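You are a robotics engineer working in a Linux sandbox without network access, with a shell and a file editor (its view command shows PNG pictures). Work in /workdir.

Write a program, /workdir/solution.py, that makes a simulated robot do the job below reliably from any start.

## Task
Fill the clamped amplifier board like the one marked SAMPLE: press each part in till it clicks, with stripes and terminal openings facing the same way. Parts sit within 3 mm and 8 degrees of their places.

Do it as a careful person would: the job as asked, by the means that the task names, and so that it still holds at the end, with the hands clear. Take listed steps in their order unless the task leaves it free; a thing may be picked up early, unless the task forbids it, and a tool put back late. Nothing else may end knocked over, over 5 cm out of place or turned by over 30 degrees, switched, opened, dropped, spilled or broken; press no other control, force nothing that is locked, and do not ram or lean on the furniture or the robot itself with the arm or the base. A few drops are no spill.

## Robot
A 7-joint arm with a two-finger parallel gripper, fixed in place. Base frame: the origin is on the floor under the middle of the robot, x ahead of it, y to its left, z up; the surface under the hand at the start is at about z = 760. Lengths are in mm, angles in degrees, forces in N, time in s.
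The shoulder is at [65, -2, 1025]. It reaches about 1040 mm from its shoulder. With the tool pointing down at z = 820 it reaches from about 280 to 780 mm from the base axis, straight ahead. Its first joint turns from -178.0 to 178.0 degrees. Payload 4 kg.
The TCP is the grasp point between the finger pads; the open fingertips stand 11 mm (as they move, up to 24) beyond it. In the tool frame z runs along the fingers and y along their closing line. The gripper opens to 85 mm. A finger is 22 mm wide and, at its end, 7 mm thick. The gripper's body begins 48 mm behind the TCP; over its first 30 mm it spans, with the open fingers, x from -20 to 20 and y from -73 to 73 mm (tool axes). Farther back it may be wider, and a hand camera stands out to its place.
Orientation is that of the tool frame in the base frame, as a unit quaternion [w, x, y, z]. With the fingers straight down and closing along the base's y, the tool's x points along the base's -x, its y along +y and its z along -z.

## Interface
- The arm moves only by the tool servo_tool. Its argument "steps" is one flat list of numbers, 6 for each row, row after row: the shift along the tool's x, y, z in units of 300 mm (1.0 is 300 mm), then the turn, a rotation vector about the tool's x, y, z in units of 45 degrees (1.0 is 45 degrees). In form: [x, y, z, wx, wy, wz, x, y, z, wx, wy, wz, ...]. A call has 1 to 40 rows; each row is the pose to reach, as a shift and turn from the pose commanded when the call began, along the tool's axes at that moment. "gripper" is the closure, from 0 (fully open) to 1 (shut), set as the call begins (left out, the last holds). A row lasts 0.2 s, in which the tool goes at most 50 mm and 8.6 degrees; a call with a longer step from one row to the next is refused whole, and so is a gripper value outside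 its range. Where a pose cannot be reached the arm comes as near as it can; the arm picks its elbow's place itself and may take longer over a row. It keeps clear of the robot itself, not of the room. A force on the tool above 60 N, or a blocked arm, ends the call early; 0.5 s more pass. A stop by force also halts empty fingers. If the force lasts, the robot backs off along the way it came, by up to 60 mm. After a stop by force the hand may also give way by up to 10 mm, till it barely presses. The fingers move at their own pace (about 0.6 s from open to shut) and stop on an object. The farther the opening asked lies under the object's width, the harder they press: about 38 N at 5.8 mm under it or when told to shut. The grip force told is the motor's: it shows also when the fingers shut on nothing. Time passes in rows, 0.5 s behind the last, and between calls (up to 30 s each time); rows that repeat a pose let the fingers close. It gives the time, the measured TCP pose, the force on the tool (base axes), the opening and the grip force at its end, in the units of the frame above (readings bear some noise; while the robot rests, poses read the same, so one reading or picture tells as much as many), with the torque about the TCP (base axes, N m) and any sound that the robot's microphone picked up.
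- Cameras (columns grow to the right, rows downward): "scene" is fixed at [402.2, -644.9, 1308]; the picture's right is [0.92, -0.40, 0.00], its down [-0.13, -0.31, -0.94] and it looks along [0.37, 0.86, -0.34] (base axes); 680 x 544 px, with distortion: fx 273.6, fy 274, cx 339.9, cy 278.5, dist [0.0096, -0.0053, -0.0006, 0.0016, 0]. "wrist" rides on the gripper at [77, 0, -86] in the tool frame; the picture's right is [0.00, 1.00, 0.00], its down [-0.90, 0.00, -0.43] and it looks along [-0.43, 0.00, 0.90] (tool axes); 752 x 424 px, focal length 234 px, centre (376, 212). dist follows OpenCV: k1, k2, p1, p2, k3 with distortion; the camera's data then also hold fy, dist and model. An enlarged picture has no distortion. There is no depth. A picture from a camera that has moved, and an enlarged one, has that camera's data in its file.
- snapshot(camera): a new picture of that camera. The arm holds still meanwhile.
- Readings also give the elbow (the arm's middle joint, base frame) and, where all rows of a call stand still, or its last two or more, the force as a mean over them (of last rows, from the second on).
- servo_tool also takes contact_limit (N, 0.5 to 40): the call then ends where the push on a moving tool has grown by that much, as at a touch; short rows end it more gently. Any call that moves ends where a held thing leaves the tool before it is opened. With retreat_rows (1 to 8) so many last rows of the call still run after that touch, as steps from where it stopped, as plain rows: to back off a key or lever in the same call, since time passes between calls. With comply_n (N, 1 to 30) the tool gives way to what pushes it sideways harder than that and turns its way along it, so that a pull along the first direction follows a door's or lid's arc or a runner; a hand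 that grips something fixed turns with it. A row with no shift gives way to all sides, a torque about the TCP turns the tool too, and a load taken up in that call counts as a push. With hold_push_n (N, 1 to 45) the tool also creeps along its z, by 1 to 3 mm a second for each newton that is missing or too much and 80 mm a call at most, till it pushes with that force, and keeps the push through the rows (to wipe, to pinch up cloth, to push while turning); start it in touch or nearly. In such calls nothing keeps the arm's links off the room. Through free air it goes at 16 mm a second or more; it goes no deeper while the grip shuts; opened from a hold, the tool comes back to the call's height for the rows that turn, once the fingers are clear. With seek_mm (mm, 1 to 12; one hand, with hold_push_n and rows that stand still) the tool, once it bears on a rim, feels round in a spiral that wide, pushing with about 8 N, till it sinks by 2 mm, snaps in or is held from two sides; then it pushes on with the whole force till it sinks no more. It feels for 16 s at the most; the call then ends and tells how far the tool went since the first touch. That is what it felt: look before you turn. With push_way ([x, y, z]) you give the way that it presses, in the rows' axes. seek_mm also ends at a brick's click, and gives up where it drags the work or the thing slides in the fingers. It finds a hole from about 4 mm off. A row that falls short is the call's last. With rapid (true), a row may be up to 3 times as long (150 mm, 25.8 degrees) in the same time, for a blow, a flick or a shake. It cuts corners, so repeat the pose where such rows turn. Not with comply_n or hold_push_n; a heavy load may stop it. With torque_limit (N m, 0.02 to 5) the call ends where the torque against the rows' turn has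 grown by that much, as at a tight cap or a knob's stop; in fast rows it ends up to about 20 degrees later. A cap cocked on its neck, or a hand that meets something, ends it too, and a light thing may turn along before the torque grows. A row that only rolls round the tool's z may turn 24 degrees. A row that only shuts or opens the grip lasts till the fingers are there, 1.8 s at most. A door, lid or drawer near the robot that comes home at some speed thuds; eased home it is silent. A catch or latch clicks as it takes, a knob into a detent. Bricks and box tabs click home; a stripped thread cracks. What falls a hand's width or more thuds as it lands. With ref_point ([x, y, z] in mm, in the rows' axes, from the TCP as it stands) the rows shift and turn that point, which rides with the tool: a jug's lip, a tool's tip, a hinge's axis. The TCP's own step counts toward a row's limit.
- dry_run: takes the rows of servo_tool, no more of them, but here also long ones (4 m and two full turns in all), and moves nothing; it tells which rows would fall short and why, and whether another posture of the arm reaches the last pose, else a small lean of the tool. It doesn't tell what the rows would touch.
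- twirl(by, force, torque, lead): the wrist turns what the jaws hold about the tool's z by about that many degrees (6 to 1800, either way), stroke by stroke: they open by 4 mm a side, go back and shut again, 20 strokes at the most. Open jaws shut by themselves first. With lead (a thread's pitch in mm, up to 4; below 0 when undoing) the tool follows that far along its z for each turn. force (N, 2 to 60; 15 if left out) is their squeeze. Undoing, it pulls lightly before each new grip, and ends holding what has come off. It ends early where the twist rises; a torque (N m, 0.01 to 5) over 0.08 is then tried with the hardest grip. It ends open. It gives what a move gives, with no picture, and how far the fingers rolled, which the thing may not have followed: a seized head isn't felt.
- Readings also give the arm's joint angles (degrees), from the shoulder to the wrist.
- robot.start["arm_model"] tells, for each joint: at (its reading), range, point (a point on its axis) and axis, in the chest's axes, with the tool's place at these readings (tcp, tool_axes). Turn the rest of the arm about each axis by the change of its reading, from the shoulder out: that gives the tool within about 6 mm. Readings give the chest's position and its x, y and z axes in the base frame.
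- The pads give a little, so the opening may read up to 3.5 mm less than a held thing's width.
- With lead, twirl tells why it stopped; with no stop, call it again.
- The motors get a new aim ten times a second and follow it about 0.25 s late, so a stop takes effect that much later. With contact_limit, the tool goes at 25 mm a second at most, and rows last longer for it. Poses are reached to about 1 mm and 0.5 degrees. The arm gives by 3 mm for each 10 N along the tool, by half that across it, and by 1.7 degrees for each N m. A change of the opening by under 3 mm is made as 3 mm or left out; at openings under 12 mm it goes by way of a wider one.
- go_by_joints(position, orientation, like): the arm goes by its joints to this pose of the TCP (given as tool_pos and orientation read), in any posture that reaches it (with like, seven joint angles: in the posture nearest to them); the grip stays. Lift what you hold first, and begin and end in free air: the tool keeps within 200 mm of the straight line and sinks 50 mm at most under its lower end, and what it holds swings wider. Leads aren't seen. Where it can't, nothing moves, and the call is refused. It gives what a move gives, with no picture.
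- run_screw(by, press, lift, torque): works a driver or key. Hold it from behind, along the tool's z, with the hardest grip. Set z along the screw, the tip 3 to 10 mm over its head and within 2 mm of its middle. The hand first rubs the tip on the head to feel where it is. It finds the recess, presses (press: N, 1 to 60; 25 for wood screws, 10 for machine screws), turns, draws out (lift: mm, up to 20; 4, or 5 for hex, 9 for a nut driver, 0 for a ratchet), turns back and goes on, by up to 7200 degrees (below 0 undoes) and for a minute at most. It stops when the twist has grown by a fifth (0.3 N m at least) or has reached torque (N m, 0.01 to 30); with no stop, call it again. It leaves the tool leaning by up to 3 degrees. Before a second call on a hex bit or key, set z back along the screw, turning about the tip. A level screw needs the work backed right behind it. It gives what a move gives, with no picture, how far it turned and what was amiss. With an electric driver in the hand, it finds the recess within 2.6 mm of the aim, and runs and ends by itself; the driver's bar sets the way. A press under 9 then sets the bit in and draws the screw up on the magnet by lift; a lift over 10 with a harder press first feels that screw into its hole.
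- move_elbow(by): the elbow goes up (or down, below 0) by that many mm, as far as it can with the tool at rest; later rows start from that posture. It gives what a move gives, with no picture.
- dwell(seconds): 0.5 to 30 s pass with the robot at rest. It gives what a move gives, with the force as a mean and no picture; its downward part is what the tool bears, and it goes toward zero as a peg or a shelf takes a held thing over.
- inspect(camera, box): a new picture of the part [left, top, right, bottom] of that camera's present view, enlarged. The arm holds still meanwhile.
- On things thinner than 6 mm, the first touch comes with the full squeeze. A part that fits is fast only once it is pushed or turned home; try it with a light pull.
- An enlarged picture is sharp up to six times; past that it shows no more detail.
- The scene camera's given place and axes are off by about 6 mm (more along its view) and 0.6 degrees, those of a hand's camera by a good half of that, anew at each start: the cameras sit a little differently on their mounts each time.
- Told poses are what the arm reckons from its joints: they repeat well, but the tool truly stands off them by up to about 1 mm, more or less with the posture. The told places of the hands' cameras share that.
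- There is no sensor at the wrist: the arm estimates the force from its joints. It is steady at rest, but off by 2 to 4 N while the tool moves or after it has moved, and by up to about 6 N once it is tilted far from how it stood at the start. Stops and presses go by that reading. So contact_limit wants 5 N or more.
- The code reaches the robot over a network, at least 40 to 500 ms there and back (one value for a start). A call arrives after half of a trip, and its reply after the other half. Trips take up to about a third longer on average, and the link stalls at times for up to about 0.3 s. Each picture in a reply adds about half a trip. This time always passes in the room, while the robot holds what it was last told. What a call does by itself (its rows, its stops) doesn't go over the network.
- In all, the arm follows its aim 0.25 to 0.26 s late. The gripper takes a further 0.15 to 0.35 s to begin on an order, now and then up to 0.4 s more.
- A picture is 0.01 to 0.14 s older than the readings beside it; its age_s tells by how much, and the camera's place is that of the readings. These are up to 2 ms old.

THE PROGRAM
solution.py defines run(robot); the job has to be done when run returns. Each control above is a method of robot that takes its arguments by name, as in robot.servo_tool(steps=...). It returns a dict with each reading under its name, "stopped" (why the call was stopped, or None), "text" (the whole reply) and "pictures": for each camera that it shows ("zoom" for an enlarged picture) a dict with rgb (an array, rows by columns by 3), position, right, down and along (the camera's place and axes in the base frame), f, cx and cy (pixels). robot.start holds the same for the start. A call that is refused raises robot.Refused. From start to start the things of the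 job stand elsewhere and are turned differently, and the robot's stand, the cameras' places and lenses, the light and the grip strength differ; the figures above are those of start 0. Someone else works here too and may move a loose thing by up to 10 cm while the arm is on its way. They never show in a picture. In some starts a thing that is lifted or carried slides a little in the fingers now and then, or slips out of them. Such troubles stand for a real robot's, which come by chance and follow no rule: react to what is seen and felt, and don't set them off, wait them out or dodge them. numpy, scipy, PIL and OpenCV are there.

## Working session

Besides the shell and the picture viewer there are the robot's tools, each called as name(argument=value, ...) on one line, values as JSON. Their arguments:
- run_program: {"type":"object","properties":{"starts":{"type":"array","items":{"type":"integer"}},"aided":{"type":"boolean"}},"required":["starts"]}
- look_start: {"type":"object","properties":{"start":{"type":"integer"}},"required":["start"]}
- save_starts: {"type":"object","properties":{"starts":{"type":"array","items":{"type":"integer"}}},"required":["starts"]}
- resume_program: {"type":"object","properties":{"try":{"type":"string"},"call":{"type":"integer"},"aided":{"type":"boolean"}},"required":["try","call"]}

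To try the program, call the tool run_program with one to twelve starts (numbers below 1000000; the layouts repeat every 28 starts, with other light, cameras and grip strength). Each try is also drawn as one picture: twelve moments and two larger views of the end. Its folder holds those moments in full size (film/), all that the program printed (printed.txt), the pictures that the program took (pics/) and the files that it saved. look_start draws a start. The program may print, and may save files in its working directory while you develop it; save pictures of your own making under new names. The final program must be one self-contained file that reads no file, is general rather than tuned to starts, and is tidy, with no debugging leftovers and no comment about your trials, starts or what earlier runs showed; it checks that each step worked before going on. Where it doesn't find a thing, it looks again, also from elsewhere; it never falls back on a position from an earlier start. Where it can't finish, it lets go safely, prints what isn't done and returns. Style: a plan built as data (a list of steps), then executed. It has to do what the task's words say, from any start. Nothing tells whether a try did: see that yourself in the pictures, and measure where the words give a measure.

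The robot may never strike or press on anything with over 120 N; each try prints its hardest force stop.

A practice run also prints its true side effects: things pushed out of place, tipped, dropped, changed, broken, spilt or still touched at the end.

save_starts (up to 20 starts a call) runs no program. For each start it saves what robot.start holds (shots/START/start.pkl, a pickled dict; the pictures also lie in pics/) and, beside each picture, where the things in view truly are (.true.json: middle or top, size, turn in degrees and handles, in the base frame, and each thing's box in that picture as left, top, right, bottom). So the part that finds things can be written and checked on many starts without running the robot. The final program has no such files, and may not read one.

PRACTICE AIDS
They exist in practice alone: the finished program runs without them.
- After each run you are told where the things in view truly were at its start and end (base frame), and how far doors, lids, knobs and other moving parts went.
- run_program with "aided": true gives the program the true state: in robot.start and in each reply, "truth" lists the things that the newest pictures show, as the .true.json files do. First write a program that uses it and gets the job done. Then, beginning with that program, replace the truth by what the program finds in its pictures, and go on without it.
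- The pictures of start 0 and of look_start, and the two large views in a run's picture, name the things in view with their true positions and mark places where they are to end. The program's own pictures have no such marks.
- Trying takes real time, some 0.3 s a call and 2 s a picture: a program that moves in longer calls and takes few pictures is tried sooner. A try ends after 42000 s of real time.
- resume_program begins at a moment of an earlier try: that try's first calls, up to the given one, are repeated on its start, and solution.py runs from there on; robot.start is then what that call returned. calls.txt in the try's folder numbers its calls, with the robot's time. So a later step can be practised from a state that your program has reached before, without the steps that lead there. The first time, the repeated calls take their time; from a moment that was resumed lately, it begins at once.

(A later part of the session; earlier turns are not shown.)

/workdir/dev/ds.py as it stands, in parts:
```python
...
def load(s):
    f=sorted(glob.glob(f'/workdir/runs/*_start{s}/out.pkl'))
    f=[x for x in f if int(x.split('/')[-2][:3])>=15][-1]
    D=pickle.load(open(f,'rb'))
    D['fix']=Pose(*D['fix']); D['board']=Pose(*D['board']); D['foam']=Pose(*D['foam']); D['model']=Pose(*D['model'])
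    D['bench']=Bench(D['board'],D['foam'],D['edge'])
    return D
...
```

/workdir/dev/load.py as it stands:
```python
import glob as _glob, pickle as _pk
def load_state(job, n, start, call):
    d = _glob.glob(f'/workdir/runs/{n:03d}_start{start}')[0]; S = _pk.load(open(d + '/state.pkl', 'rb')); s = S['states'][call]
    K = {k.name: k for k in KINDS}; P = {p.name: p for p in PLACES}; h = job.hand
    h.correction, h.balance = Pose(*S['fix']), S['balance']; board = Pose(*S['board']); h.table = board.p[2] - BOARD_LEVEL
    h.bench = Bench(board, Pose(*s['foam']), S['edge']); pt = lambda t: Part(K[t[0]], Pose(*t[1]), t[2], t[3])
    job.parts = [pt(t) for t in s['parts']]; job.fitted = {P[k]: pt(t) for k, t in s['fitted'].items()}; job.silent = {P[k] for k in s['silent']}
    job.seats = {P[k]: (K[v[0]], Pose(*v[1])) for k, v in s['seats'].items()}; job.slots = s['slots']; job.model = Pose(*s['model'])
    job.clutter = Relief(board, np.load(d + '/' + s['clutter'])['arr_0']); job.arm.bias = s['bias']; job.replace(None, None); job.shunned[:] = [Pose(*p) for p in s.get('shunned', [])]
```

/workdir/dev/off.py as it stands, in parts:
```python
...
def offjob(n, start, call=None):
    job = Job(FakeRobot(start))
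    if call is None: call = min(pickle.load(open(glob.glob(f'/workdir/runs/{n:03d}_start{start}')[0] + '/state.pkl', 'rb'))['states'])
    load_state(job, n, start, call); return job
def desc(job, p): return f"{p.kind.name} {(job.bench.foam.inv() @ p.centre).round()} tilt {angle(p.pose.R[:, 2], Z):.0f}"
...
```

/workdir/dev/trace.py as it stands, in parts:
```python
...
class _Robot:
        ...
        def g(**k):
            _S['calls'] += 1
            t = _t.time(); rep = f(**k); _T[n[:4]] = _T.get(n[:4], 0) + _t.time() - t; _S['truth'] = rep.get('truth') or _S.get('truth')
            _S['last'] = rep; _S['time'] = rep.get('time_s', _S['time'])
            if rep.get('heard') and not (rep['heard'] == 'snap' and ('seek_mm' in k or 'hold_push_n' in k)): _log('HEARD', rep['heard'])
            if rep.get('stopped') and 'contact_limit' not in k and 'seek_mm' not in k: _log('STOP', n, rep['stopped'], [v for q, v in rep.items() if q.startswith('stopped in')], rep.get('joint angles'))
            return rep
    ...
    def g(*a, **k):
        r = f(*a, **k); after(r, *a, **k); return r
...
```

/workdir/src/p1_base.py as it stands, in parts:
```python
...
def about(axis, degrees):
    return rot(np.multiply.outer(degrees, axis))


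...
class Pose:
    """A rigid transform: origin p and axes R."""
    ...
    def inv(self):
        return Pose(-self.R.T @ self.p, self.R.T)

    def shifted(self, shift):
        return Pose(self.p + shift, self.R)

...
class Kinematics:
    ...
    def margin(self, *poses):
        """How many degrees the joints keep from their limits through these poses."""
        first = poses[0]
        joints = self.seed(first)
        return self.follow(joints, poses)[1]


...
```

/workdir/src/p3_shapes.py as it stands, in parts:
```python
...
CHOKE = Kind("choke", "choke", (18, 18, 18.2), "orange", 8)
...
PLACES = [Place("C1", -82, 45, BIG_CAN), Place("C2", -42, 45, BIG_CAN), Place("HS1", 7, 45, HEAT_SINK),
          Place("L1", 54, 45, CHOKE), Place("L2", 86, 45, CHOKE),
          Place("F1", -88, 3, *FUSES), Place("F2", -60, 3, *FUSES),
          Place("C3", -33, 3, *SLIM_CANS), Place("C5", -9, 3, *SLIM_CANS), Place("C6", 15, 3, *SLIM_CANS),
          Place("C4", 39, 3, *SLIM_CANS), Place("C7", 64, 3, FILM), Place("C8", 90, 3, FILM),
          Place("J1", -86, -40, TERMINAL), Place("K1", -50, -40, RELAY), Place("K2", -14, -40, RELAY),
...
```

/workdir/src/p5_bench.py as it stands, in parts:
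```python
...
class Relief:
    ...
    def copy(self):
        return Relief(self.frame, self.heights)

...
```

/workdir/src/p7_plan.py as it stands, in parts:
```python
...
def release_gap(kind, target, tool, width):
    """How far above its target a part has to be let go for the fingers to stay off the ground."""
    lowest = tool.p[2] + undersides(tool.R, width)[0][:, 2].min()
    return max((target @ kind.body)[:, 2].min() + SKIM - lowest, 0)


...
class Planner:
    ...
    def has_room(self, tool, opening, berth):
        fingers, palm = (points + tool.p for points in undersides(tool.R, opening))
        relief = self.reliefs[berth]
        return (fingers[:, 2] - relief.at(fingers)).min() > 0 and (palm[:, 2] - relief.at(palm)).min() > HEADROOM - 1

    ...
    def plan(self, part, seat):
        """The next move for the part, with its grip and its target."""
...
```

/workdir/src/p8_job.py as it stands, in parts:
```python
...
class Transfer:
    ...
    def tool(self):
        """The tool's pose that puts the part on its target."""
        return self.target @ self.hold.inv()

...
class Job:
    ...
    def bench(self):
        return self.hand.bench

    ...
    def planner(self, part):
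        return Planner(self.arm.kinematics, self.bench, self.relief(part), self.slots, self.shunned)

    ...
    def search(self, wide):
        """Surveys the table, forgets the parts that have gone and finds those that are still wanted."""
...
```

```bash
cd /workdir && cat > dev/stands.py <<'E'
import sys,re,glob
for d in sorted(glob.glob(f'/workdir/runs/{sys.argv[1]}*')):
    cur=None
    for l in open(d+'/log.txt'):
        if 'PLAN' in l or '==' in l or 'TROUBLE' in l or '] study' in l:
            if cur:
                nx=re.search(r'study (NOT|.*tilt \d+)',l); print(cur, '->', ('NOT' if 'NOT' in l else 't'+re.search(r'tilt (\d+)',l)[1]) if nx else l.split(']')[1][:30].strip())
            cur=None
            if 'PLAN '+sys.argv[2] in l: m=re.search(r'\[(\d+).*PLAN \w+ (.*) lean (\d+)',l); cur=f"{d.split('start')[-1]:>2} {m[1]:>4} {m[2][:9]:9} L{m[3]}"; took=False
        elif cur and 'took' in l: took=True
        elif cur and 'in hand' in l and 'ERR' in l: cur+=' E'+re.sub(r'\s+',' ',re.search(r'ERR (\[.*?\])',l)[1])
        elif cur and took and 'lower left' in l: m=re.search(r'left (\S+) (touch)?',l); cur+=' '+m[1]+('T' if m[2] else '')
E
python dev/stands.py 025 stand | sort -k3,4 -s
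```

```text
 0 1074 blue fuse L64 E[1. 0.2 0.7] 0.9 -> t3
22 1198 blue fuse L64 E[ 1.5 -0.3 -0.6] 2.6T -> t4
 6  921 blue fuse L64 E[ 2.4 -0.8 0.1] 0.1 -> t3
 6  976 blue fuse L64 -> TROUBLE the arm was stopped o
 6 1253 blue fuse L60 E[0.4 0.1 1.2] 1.8 -> t3
 6 1107 choke     L0 E[ 0.5 -0. -0.9] 5.6T 5.4T 5.5T 5.6T 5.4T 5.1T 5.3T 5.3T 5.4T 5.5T 5.3T 5.5T 5.3T 5.5T 5.3T 5.4T 5.5T 5.3T 5.3T 5.4T 5.4T 5.4T 5.4T 5.2T 5.2T 5.5T 5.2T 2.7T -> t0
17  711 choke     L1 E[-0.9 0.2 -1.3] 6.1T 6.2T 6.3T 6.1T 6.3T 6.2T -> TROUBLE the pins of the choke
 0  187 choke     L45 E[-0. 1.9 0.2] 0.8 -> t0
 0  551 choke     L45 E[0.3 2.2 0.2] 0.3 -> t0
22  918 choke     L50 E[0.7 0.3 0.3] -0.6 -> t0
22  966 choke     L50 E[ 1.1 0.6 -0.3] 4.2T 4.1T -0.0 -> t0
 6  335 choke     L50 E[ 0.8 0.1 -0.1] -0.0 -> t0
17  540 choke     L64 E[-0.1 0.9 0.3] -0.6 -> t0
 0  433 film capa L64 E[ 2.3 -0.5 0.6] -0.1 -> t1
17  340 film capa L64 E[ 1.3 -0.6 -0.5] 0.1 -> t1
22  106 film capa L64 E[ 1.4 0.1 -1. ] -0.5 -> t2
22  122 film capa L1 E[0.3 0.2 0.2] -0.4 -> t1
22  139 film capa L1 E[-0. 0.4 1. ] -1.0 -> t1
22  188 film capa L64 E[ 0.8 0.2 -0.7] 4.4T -0.5 -> t6
22  207 film capa L1 E[ 0.5 0.3 -0.1] 4.1T -0.2 -> t1
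22  227 film capa L1 E[ 0.3 -0. 0.5] -0.6 -> t1
22  243 film capa L1 E[ 0.1 -0.3 0.8] -1.0 -> t1
22  259 film capa L1 E[-0.5 0. 0.7] -0.5 -> t1
22  276 film capa L1 E[-0.2 -0.1 0. ] -0.8 -> TROUBLE the film capacitor do
22  292 film capa L1 E[ 0. -0.6 1.1] -0.5 -> t1
22  307 film capa L1 E[-0.4 -0.5 1. ] -0.7 -> t1
22  322 film capa L1 E[-0.2 0.2 0.5] -0.9 -> t1
22  337 film capa L1 E[ 0.4 -0.6 1.1] -0.9 -> t1
22  352 film capa L1 E[-0.6 -0.4 0.8] -1.4 -> t0
22  367 film capa L0 E[0.4 0.1 0. ] -0.2 -> t1
22  382 film capa L0 E[-0. -0.2 0.3] -0.8 -> TROUBLE the film capacitor do
 6  238 film capa L64 E[0. 0.1 1.2] -0.7 -> t1
 6  819 film capa L64 E[0.9 0.4 0.5] 4.8T 4.8T 0.0 -> t1
 0  138 green cap L45 E[ 0.5 2.1 -1.1] 1.5T -> t1
 0 1026 green cap L64 E[1.7 0.3 0.1] 0.0 -> t1
17  441 green cap L64 E[1.1 0.4 0.8] -1.1 -> t1
22  815 green cap L64 E[0.4 0.6 0.4] -1.0 -> t1
22 1037 green cap L55 E[1. 0.6 0.5] -0.7 -> t1
 6  175 green cap L50 E[1.6 0.8 0.8] -1.0 -> t1
 6  619 green cap L64 E[0.6 0.7 1.1] -1.0 -> t1
 0  297 heat sink L64 E[-1.2 0.2 3.3] 2.6T -> NOT
 0  398 heat sink L64 E[-1.4 0.7 4.1] -1.2 -> t1
17  111 heat sink L60 E[ 0.7 -0.4 1.4] -0.9 -> t1
 6  484 heat sink L60 E[1.1 0.3 2.5] 3.1T -> NOT
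 6  569 heat sink L60 E[ 0.8 -0.8 2.2] -1.0 -> t0
 0  786 knob      L45 0.3T -> t180
22 1087 knob      L50 -0.4T -> t1
 0  819 knob      L64 0.4T -> t0
 0   86 large cap L64 -1.0 -> t0
 0  619 large cap L50 E[ 2.6 -0.2 0.5] -1.4 -> t0
17  163 large cap L45 -> TROUBLE the large capacitor i
17  224 large cap L45 E[1.2 0.3 1.1] -0.9 -> t0
17  258 large cap L50 -1.2 -> t0
22  515 large cap L45 -> TROUBLE the arm was stopped o
22  599 large cap L64 -0.8 -> t0
22  864 large cap L50 E[ 1.6 -0.1 0.1] -1.1 -> t0
 6  731 large cap L50 -1.0 -> t0
 6  873 large cap L50 E[2.2 1.2 0.9] -0.7 -> t1
 0  667 purple ca L45 E[ 0.9 -1.1 2.8] -1.2 -> t0
 0  891 purple ca L64 E[ 0.1 -0.9 3. ] 2.4T -> t0
17  292 purple ca L50 E[ 1.4 -0.7 0.4] -0.9 -> t0
17  489 purple ca L64 E[ 0.5 -0.4 0.7] -0.5 -> t0
22  400 purple ca L64 E[1.2 0.1 0.3] -1.1 -> t1
22 1142 purple ca L50 E[ 1.7 -0.2 -0.1] -0.5 -> t1
 6  368 purple ca L55 E[0.7 0.3 2.4] -1.0 -> t0
 6  668 purple ca L50 E[0. 1.2 0.7] -0.2 -> t0
 0 1124 red fuse  L64 E[ 0.3 0.2 -0.1] 0.9 -> t0
 6 1065 relay     L1 E[-1. -0.8 1.2] -0.4 -> t0
 0 1181 relay     L15 E[-3. 0.9 5.4] -1.5 -> t1
 6 1042 relay     L30 -> TROUBLE the relay is stuck in
 0  500 relay     L64 E[0.3 0.1 0.4] -0.4 -> t2
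17  588 relay     L64 E[ 0.9 -0.7 0.3] 4.5T -0.4 -> t0
22  697 relay     L64 E[ 1.7 -0.2 -0.6] -0.5 -> t2
 6  104 relay     L64 E[ 1.3 -0.5 0.1] 0.0T -> t2
 6  286 terminal  L55 E[-0.1 -0.2 0.9] 0.5 -> t0
 0  239 terminal  L64 E[ 0.4 -0.4 1.9] 3.6T 3.9T 0.5 -> t0
 0  730 terminal  L64 E[-0.7 0. 2.5] -0.5 -> t1
17  391 terminal  L64 E[-0.2 -0.7 0.4] -0.5 -> t1
22  448 terminal  L64 E[ 1.2 0.3 -0.3] 4.0T 4.1 4.3T 4.5T 4.2T 0.8 -> t0
22  647 terminal  L64 E[ 1.3 -0.2 -0.7] 0.9 -> t0
 6  433 terminal  L64 E[ 1.3 0.5 -0.7] 5.2T 0.8 -> t1
```

```bash
cd /workdir && ls runs/025*/clutter*; cat > /tmp/a.py <<'E'
import numpy as np,cv2,glob
L=[]
for st in (0,6,17,22):
  for f in sorted(glob.glob(f'/workdir/runs/025_start{st}/clutter*'),key=lambda f:int(f.split('clutter')[-1][:-4])):
    H=np.load(f)['arr_0']; H=H-H.min(); im=cv2.applyColorMap(np.clip(H*4,0,255).astype('u1'),cv2.COLORMAP_TURBO)[460:600,600:1000][::-1].copy()
    cv2.putText(im,f"{st} {f.split('clutter')[-1]}",(3,130),0,.5,(255,255,255),1); L.append(im)
L+=[0*L[0]]*(-len(L)%3); cv2.imwrite('/tmp/g.jpg',np.vstack([np.hstack(L[i:i+3]) for i in range(0,len(L),3)]))
E
python /tmp/a.py
```

```text
runs/025_start0/clutter363.npz
runs/025_start0/clutter62.npz
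runs/025_start17/clutter218.npz
runs/025_start17/clutter66.npz
runs/025_start22/clutter561.npz
runs/025_start22/clutter66.npz
runs/025_start22/clutter777.npz
runs/025_start6/clutter1022.npz
runs/025_start6/clutter537.npz
runs/025_start6/clutter81.npz
```

View /tmp/g.jpg

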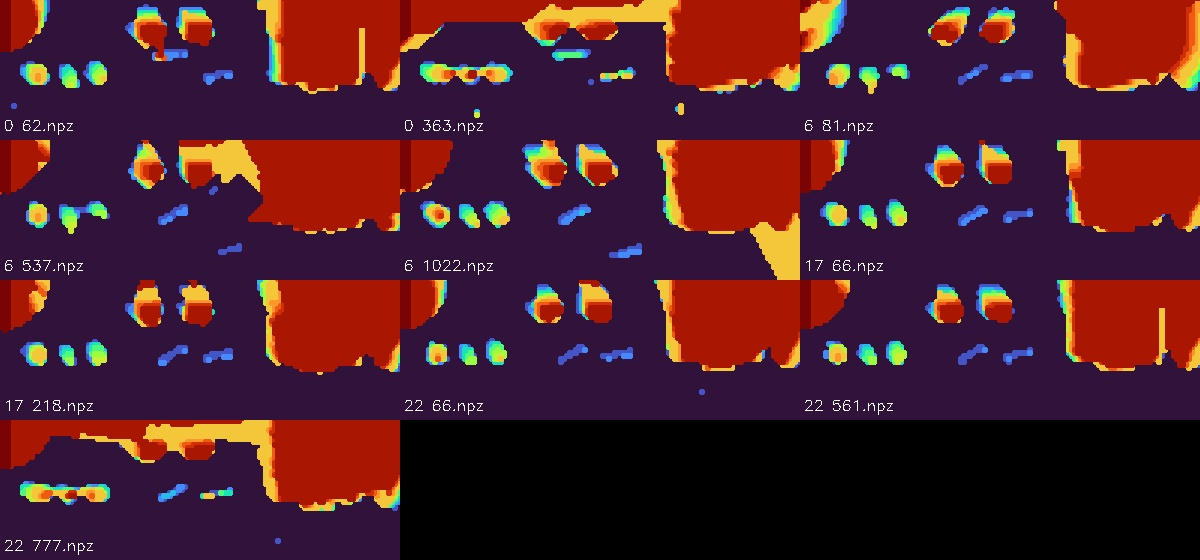

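```bash
cd /workdir && ls shots | wc -l; ls shots/0/pics; cat > /tmp/a.py <<'E'
import json,glob,numpy as np
for s in range(28):
    T={}
    for f in glob.glob(f'/workdir/shots/{s}/pics/*.true.json'):
        d=json.load(open(f)); d=d if isinstance(d,list) else d.get('things',d)
        for t in d:
            if 'centre' in t: T[(t['name'],tuple(t['centre']))]=t
    F=[t for t in T.values() if 'pink' in t['name']]
    if s==0: print(list(T.values())[:2])
    if not F: print(s,'nofoam'); continue
    F=F[0]; a=np.radians(F['yaw']); R=np.array([[np.cos(a),np.sin(a)],[-np.sin(a),np.cos(a)]])
    o=[]
    for t in T.values():
        q=R@(np.array(t['centre'][:2])-F['centre'][:2])
        if t is not F and t.get('tilt',0)<45 and abs(q[0])<120 and abs(q[1])<90: o.append(f"{t['name'].split()[-1][:5]}({q[0]:.0f},{q[1]:.0f},y{(t['yaw']-F['yaw']+45)%180-45:.0f},t{t.get('tilt',0)})")
    print(s,' '.join(o))
E
python /tmp/a.py
```

```text
28
000_scene.json
000_scene.png
000_scene.true.json
000_wrist.json
000_wrist.png
000_wrist.true.json
[{'name': 'red plug fuse', 'centre': [477.0, 108.0, 763.0], 'size': [19.0, 5.0, 18.0], 'yaw': 71.0, 'tilt': 90, 'foot_top_z': [760.0, 765.0], 'box': [262, 364, 269, 369]}, {'name': 'blue plug fuse', 'centre': [560.0, 38.0, 763.0], 'size': [19.0, 5.0, 18.0], 'yaw': -37.0, 'tilt': 90, 'foot_top_z': [760.0, 765.0], 'box': [293, 371, 301, 376]}]
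0 nofoam
1 nofoam
2 nofoam
3 nofoam
4 nofoam
5 nofoam
6 nofoam
7 nofoam
8 nofoam
9 nofoam
10 nofoam
11 nofoam
12 nofoam
13 nofoam
14 nofoam
15 nofoam
16 nofoam
17 nofoam
18 nofoam
19 nofoam
20 nofoam
21 nofoam
22 nofoam
23 nofoam
24 nofoam
25 nofoam
26 nofoam
27 nofoam
```

```bash
cd /workdir && cat > /tmp/a.py <<'E'
import json,glob,numpy as np
for s in range(28):
    T={}
    for f in glob.glob(f'/workdir/shots/{s}/pics/*.true.json'):
        d=json.load(open(f)); d=d if isinstance(d,list) else d.get('things',d)
        for t in d:
            if 'centre' in t: T[(t['name'],tuple(t['centre']))]=t
    if s==0: print([t['name'] for t in T.values()])
    o=[f"{t['name'].split()[-1][:5]}(z{t['centre'][2]:.0f},y{(t['yaw']+45+45)%180-45:.0f},t{t.get('tilt',0)})" for t in T.values() if t.get('tilt',0)<45 and 770<t['centre'][2]<800 and 'knob' not in t['name']]
    print(s,len(T),' '.join(o))
E
python /tmp/a.py
```

```text
['red plug fuse', 'blue plug fuse', 'yellow film capacitor', 'yellow film capacitor', 'grey terminal block', 'grey terminal block', 'orange relay', 'orange relay', 'copper choke', 'copper choke', 'slim green capacitor', 'slim green capacitor', 'slim purple capacitor', 'slim purple capacitor', 'heat sink', 'large black capacitor']
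0 16 
1 16 
2 16 
3 16 relay(z779,y116,t9) capac(z782,y2,t0)
4 16 choke(z781,y94,t0) capac(z789,y0,t0)
5 16 capac(z779,y91,t0) capac(z782,y90,t0) sink(z776,y86,t25)
6 16 relay(z780,y90,t0) choke(z780,y116,t1)
7 16 
8 16 relay(z780,y90,t0)
9 16 capac(z782,y90,t0)
10 16 block(z778,y0,t0) capac(z781,y99,t0)
11 16 sink(z785,y0,t0)
12 16 sink(z785,y0,t0)
13 16 sink(z786,y89,t0)
14 16 capac(z782,y-5,t0)
15 16 capac(z780,y85,t0)
16 16 sink(z785,y0,t0)
17 16 fuse(z777,y0,t0) capac(z779,y90,t0) block(z779,y90,t0) choke(z781,y90,t0) capac(z781,y85,t1)
18 16 capac(z781,y0,t0)
19 16 choke(z780,y0,t0) capac(z781,y11,t0) capac(z788,y5,t0)
20 16 capac(z779,y-19,t1) relay(z779,y59,t0)
21 16 capac(z778,y0,t0) relay(z780,y-41,t0) capac(z789,y0,t0)
22 16 sink(z787,y90,t0)
23 16 
24 16 relay(z780,y26,t0) sink(z776,y88,t25)
25 16 capac(z778,y132,t1) capac(z781,y-43,t0)
26 16 sink(z786,y90,t1)
27 16 capac(z779,y5,t0) capac(z788,y76,t0)
```

```bash
cd /workdir && awk '{c=substr($1,2)+0; if(c>=704)print}' runs/025_start17/log.txt | cut -c1-150 | grep -v 'lower left 6'; cat > /tmp/a.py <<'E'
exec(open('/workdir/dev/off.py').read())
import pickle
S=pickle.load(open('/workdir/runs/025_start17/state.pkl','rb')); print(sorted(S['states'])[-4:])
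job=offjob(25,17,sorted(S['states'])[-1]); print([desc(job,p) for p in job.parts])
part=min((p for p in job.parts if p.kind is CHOKE),key=job.awkwardness); pl=job.planner(part)
move,grip,target=pl.plan(part,job.seats[PLACES[3]][1]); hold=grip.tool.inv()@part.pose; print(job.bench.foam.inv()@target.p, hold.p)
for turn in range(-180,180,24):
    goal=target@Pose(R=about(Z,turn))@hold.inv(); gap=release_gap(CHOKE,target,goal,grip.width)
    print(turn,round(gap,1),pl.has_room(goal.shifted((gap+1)*Z),grip.width,1),job.arm.kinematics.margin(goal).round(),end=' | ')
E
timeout 300 python /tmp/a.py
```

```text
[704 1665s] study red fuse at [-139.4 -124.   -11.6] tilt 90 score 0.85 moved 0.0 0 ERR [ 0.1  0.2 -0.4] yaw 1 tilt 90
[704 1665s] TROUBLE there is no room to take the red fuse J [ 21.  34. -14.  99.  27.  55.  55.]
[705 1678s] == L2
[707 1680s] foam [270.1 -11.   -7.6] -0.2 slots 13
[711 1685s] study choke at [ 53.4 -20.1   8.6] tilt 1 score 1.14 moved 1.6 76 ERR [ 0.2  0.1 -0.3] yaw 76 tilt 1
[711 1685s] PLAN stand choke lean 1 w 18.0 open 26.0 merit 0.89
[713 1694s]   hover match 1.10 shift [ 0.1 -0.1 -0. ] J [ 19.  47.  14.  77. -13.  56. -31.]
[714 1698s]   lower left -0.4  Fz 3.0 
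[715 1699s]   took 18.0 F [0.8, -0.3, 2.4]
[719 1706s]   foam came along False tilt 45 17.6
[722 1711s] foam [272.7  -8.8  -7.6] 1.0 slots 14
[725 1720s]   in hand match shift [-0.2  0.1 -0.1] turn 0.0  ERR [-0.9  0.2 -1.3] yaw 78 tilt 1
[743 1744s] TROUBLE the pins of the choke do not find the slot J [  3.  54. -29.  74.  27.  59. 118.]
[763 1772s] TROUBLE the pins of the choke do not find the slot J [  3.  54. -29.  74.  27.  59. 118.]
[785 1802s] TROUBLE the pins of the choke do not find the slot J [  3.  54. -29.  73.  27.  60. 118.]
[704, 705, 711, 722]
['film capacitor [-88. -85.   7.] tilt 0', 'terminal block [56. 25.  8.] tilt 0', 'blue fuse [-95. -24.   5.] tilt 3', 'green capacitor [ 87. -24.  10.] tilt 5', 'relay [-20.  -0.   6.] tilt 2', 'red fuse [-145. -123.  -12.] tilt 90', 'choke [ 54. -20.   9.] tilt 1']
[-0.6 17.5  0. ] [-0.  -0.  24.4]
-180 0 True 48.0 | -156 0 True 48.0 | -132 0 False 48.0 | -108 0 False 48.0 | -84 0 False 48.0 | -60 0 False 48.0 | -36 0 False 43.0 | -12 0 True 19.0 | 12 0 True -5.0 | 36 0 False -21.0 | 60 0 False 3.0 | 84 0 False 27.0 | 108 0 False 48.0 | 132 0 False 48.0 | 156 0 True 48.0 | 
```

```bash
cd /workdir && awk '{c=substr($1,2)+0; if(c>=153&&c<=166)print}' runs/025_start0/log.txt | cut -c1-170; sed -n 160,166p runs/025_start0/calls.txt; awk '{c=substr($1,2)+0; if(c>=508&&c<=517)print}' runs/025_start22/log.txt runs/025_start17/log.txt| cut -c1-170 | grep -B5 HEARD; grep -h -e INSERTED -e push runs/025*/log.txt | sed 's/.*INSERTED//; s/capacitor//' | awk '{printf "%s;", $0}' | sed 's/  */ /g' | cut -c1-2800
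```

```text
[153 390s] study green capacitor at [ 1.  18.2  9.1] tilt 1 score 0.71 moved 1.8 1 ERR [ 0.1  0.6 -1.2] yaw 0 tilt 0
[153 390s] PLAN insert green capacitor lean 0 w 13.0 open 21.0 merit 0.87
[155 399s]   hover match 0.89 shift [-0.1  0.4  0. ] J [ 43.  57.  53.  75. -45.  70. -34.]
[156 404s]   lower left 0.2  Fz 0.4 
[157 405s]   took 12.7 F [0.6, 0.0, 0.3]
[160 413s]   in hand match shift [-0.1 -0.1 -0. ] turn 0.0  ERR [0.3 0.8 1.6] yaw 1 tilt 1
[162 418s]   lower left 1.6 touch Fz 0.6 
[163 428s]   seek [-0.1, -0.6, -3.1] snap 2: it sank and bears again, or is held from two sides;  Fz -4.2
[163 428s]   INSERTED green capacitor 2 off [ 0.3 -0.6 -1.6]
[164 430s] HEARD pop
[165 432s] == L1
160 413.5 s inspect
161 415.3 s servo_tool
162 418.5 s servo_tool
163 428.2 s servo_tool
164 429.6 s servo_tool
165 431.8 s servo_tool
166 436.6 s servo_tool
[511 1197s]   in hand match shift [-0.2  0.  -0.1] turn 0.0  ERR [-0.5  0.1  0.1] yaw -1 tilt 1
[513 1202s]   lower left 2.7 touch Fz 0.5 
[514 1212s]   seek [-0.3, -0.5, -3.8] None 2: it sank and bears again, or is held from two sides;  Fz 1.9
[515 1212s]   in hand match shift [-0.1 -0.  -0.1] turn 0.0  ERR [-0.1 -0.3  2.9] yaw -1 tilt 1
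[515 1212s]   INSERTED purple capacitor 8 off [ 0.3 -0.5 -1.6]
[516 1214s] HEARD snap
 large 1 off [-1. -0.3 1.1]; green 2 off [ 0.3 -0.6 -1.6]; choke 3 off [-0. -0.3 -0.8]; terminal block 4 off [-0.6 -0.3 0.1]; heat sink 5 off [ 0.1 -0.2 -0.3]; film 6 off [ 0. -0.8 0.1]; relay 7 off [-0.5 -0.5 -0.1]; choke 8 off [ 0.3 -0.6 0.2]; large 9 off [-0.1 -0.3 1.1]; purple 10 off [-0.4 -0.3 -1.8]; terminal block 11 off [ 0.7 -0.4 -0.4]; knob 11 off [ 0.2 -0.2 -3.3];[850 2253s] push snap [-8.0, -5.9, 43.7] 12; knob 13 off [-0.5 0. -6.2]; purple 14 off [-0.5 -0.4 -1.3]; green 15 off [ 0.4 -0.7 -0.8]; blue fuse 16 off [ 0.3 -0.9 -1. ]; red fuse 17 off [-1.6 0.2 1.6]; knob 0 off [ 0.2 0.2 -2.1];[89 193s] push snap [-6.3, -8.4, 44.5] 1; heat sink 2 off [0.1 0.4 0. ]; large 3 off [0.7 0.3 1.3]; large 4 off [0.4 0.2 1. ]; purple 5 off [ 0.9 -0.1 -1.2]; film 6 off [0.1 0. 0.7]; terminal block 7 off [-0.2 0.2 0.7]; green 8 off [ 0.4 -0.1 -2. ]; purple 8 off [ 0.3 -0.5 -1.6]; choke 10 off [ 0.4 -0.1 0.1]; relay 11 off [-0.9 -0.1 1.5]; knob 12 off [ 0.4 -0.2 -4.6]; knob 1 off [-0.2 0.5 -4.5]; film 2 off [ 0.2 0.8 -0.5]; purple 3 off [ 0.2 -0. -2.7]; terminal block 4 off [-0.3 -0.6 1.2]; large 5 off [-0.1 -0.3 1.1]; terminal block 6 off [-0.7 -0.2 1.3]; relay 7 off [-0.2 -0.6 0.3]; green 8 off [ 0.7 -0.3 -1.9]; large 9 off [-0.5 -0. 0.6]; choke 10 off [-0.1 -0. -0.5]; choke 11 off [-0.4 -0.2 -2.1]; green 12 off [ 0.3 -0.1 -2.6]; knob 12 off [ 0.2 0.1 -3.2];[1117 2769s] push snap [-10.2, -11.8, 44.2] 13; purple 14 off [ 0.1 -0.2 -2.5]; blue fuse 15 off [ 0.4 -0.4 -0.3]; relay 1 off [-0.1 -0.1 -0.1]; knob 2 off [ 0.5 0.5 -5.3]; green 3 off [-0.4 0.2 -2.3]; film 4 off [-0.1 -0. 0.5]; terminal block 5 off [-0.1 0.1 0.6]; choke 6 off [ 0.3 0.2 -1.1]; purple 7 off [-0.8 0.2 -2.2]; terminal block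 8 off [-0.2 -0.1 0.4]; heat sink 9 off [-0.3 0.1 -0. ]; green 10 off [-0.4 -0.1 -1.1]; purple 11 off [-0.2 0.2 -2.2]; large 12 off [-0.6 0.1 0. ]; knob 13 off [-0.9 0.3 -6.1]; film 14 off [ 0.1 -0.4 0.6]; large 15 off [-0.1 0. 0.9]; relay 16 off [-1.1 -0.3 1.2]; choke 17 off [ 0. 0.3 -0.2]; blue fuse 18 off [ 0.3 -0.6 1.7];
```

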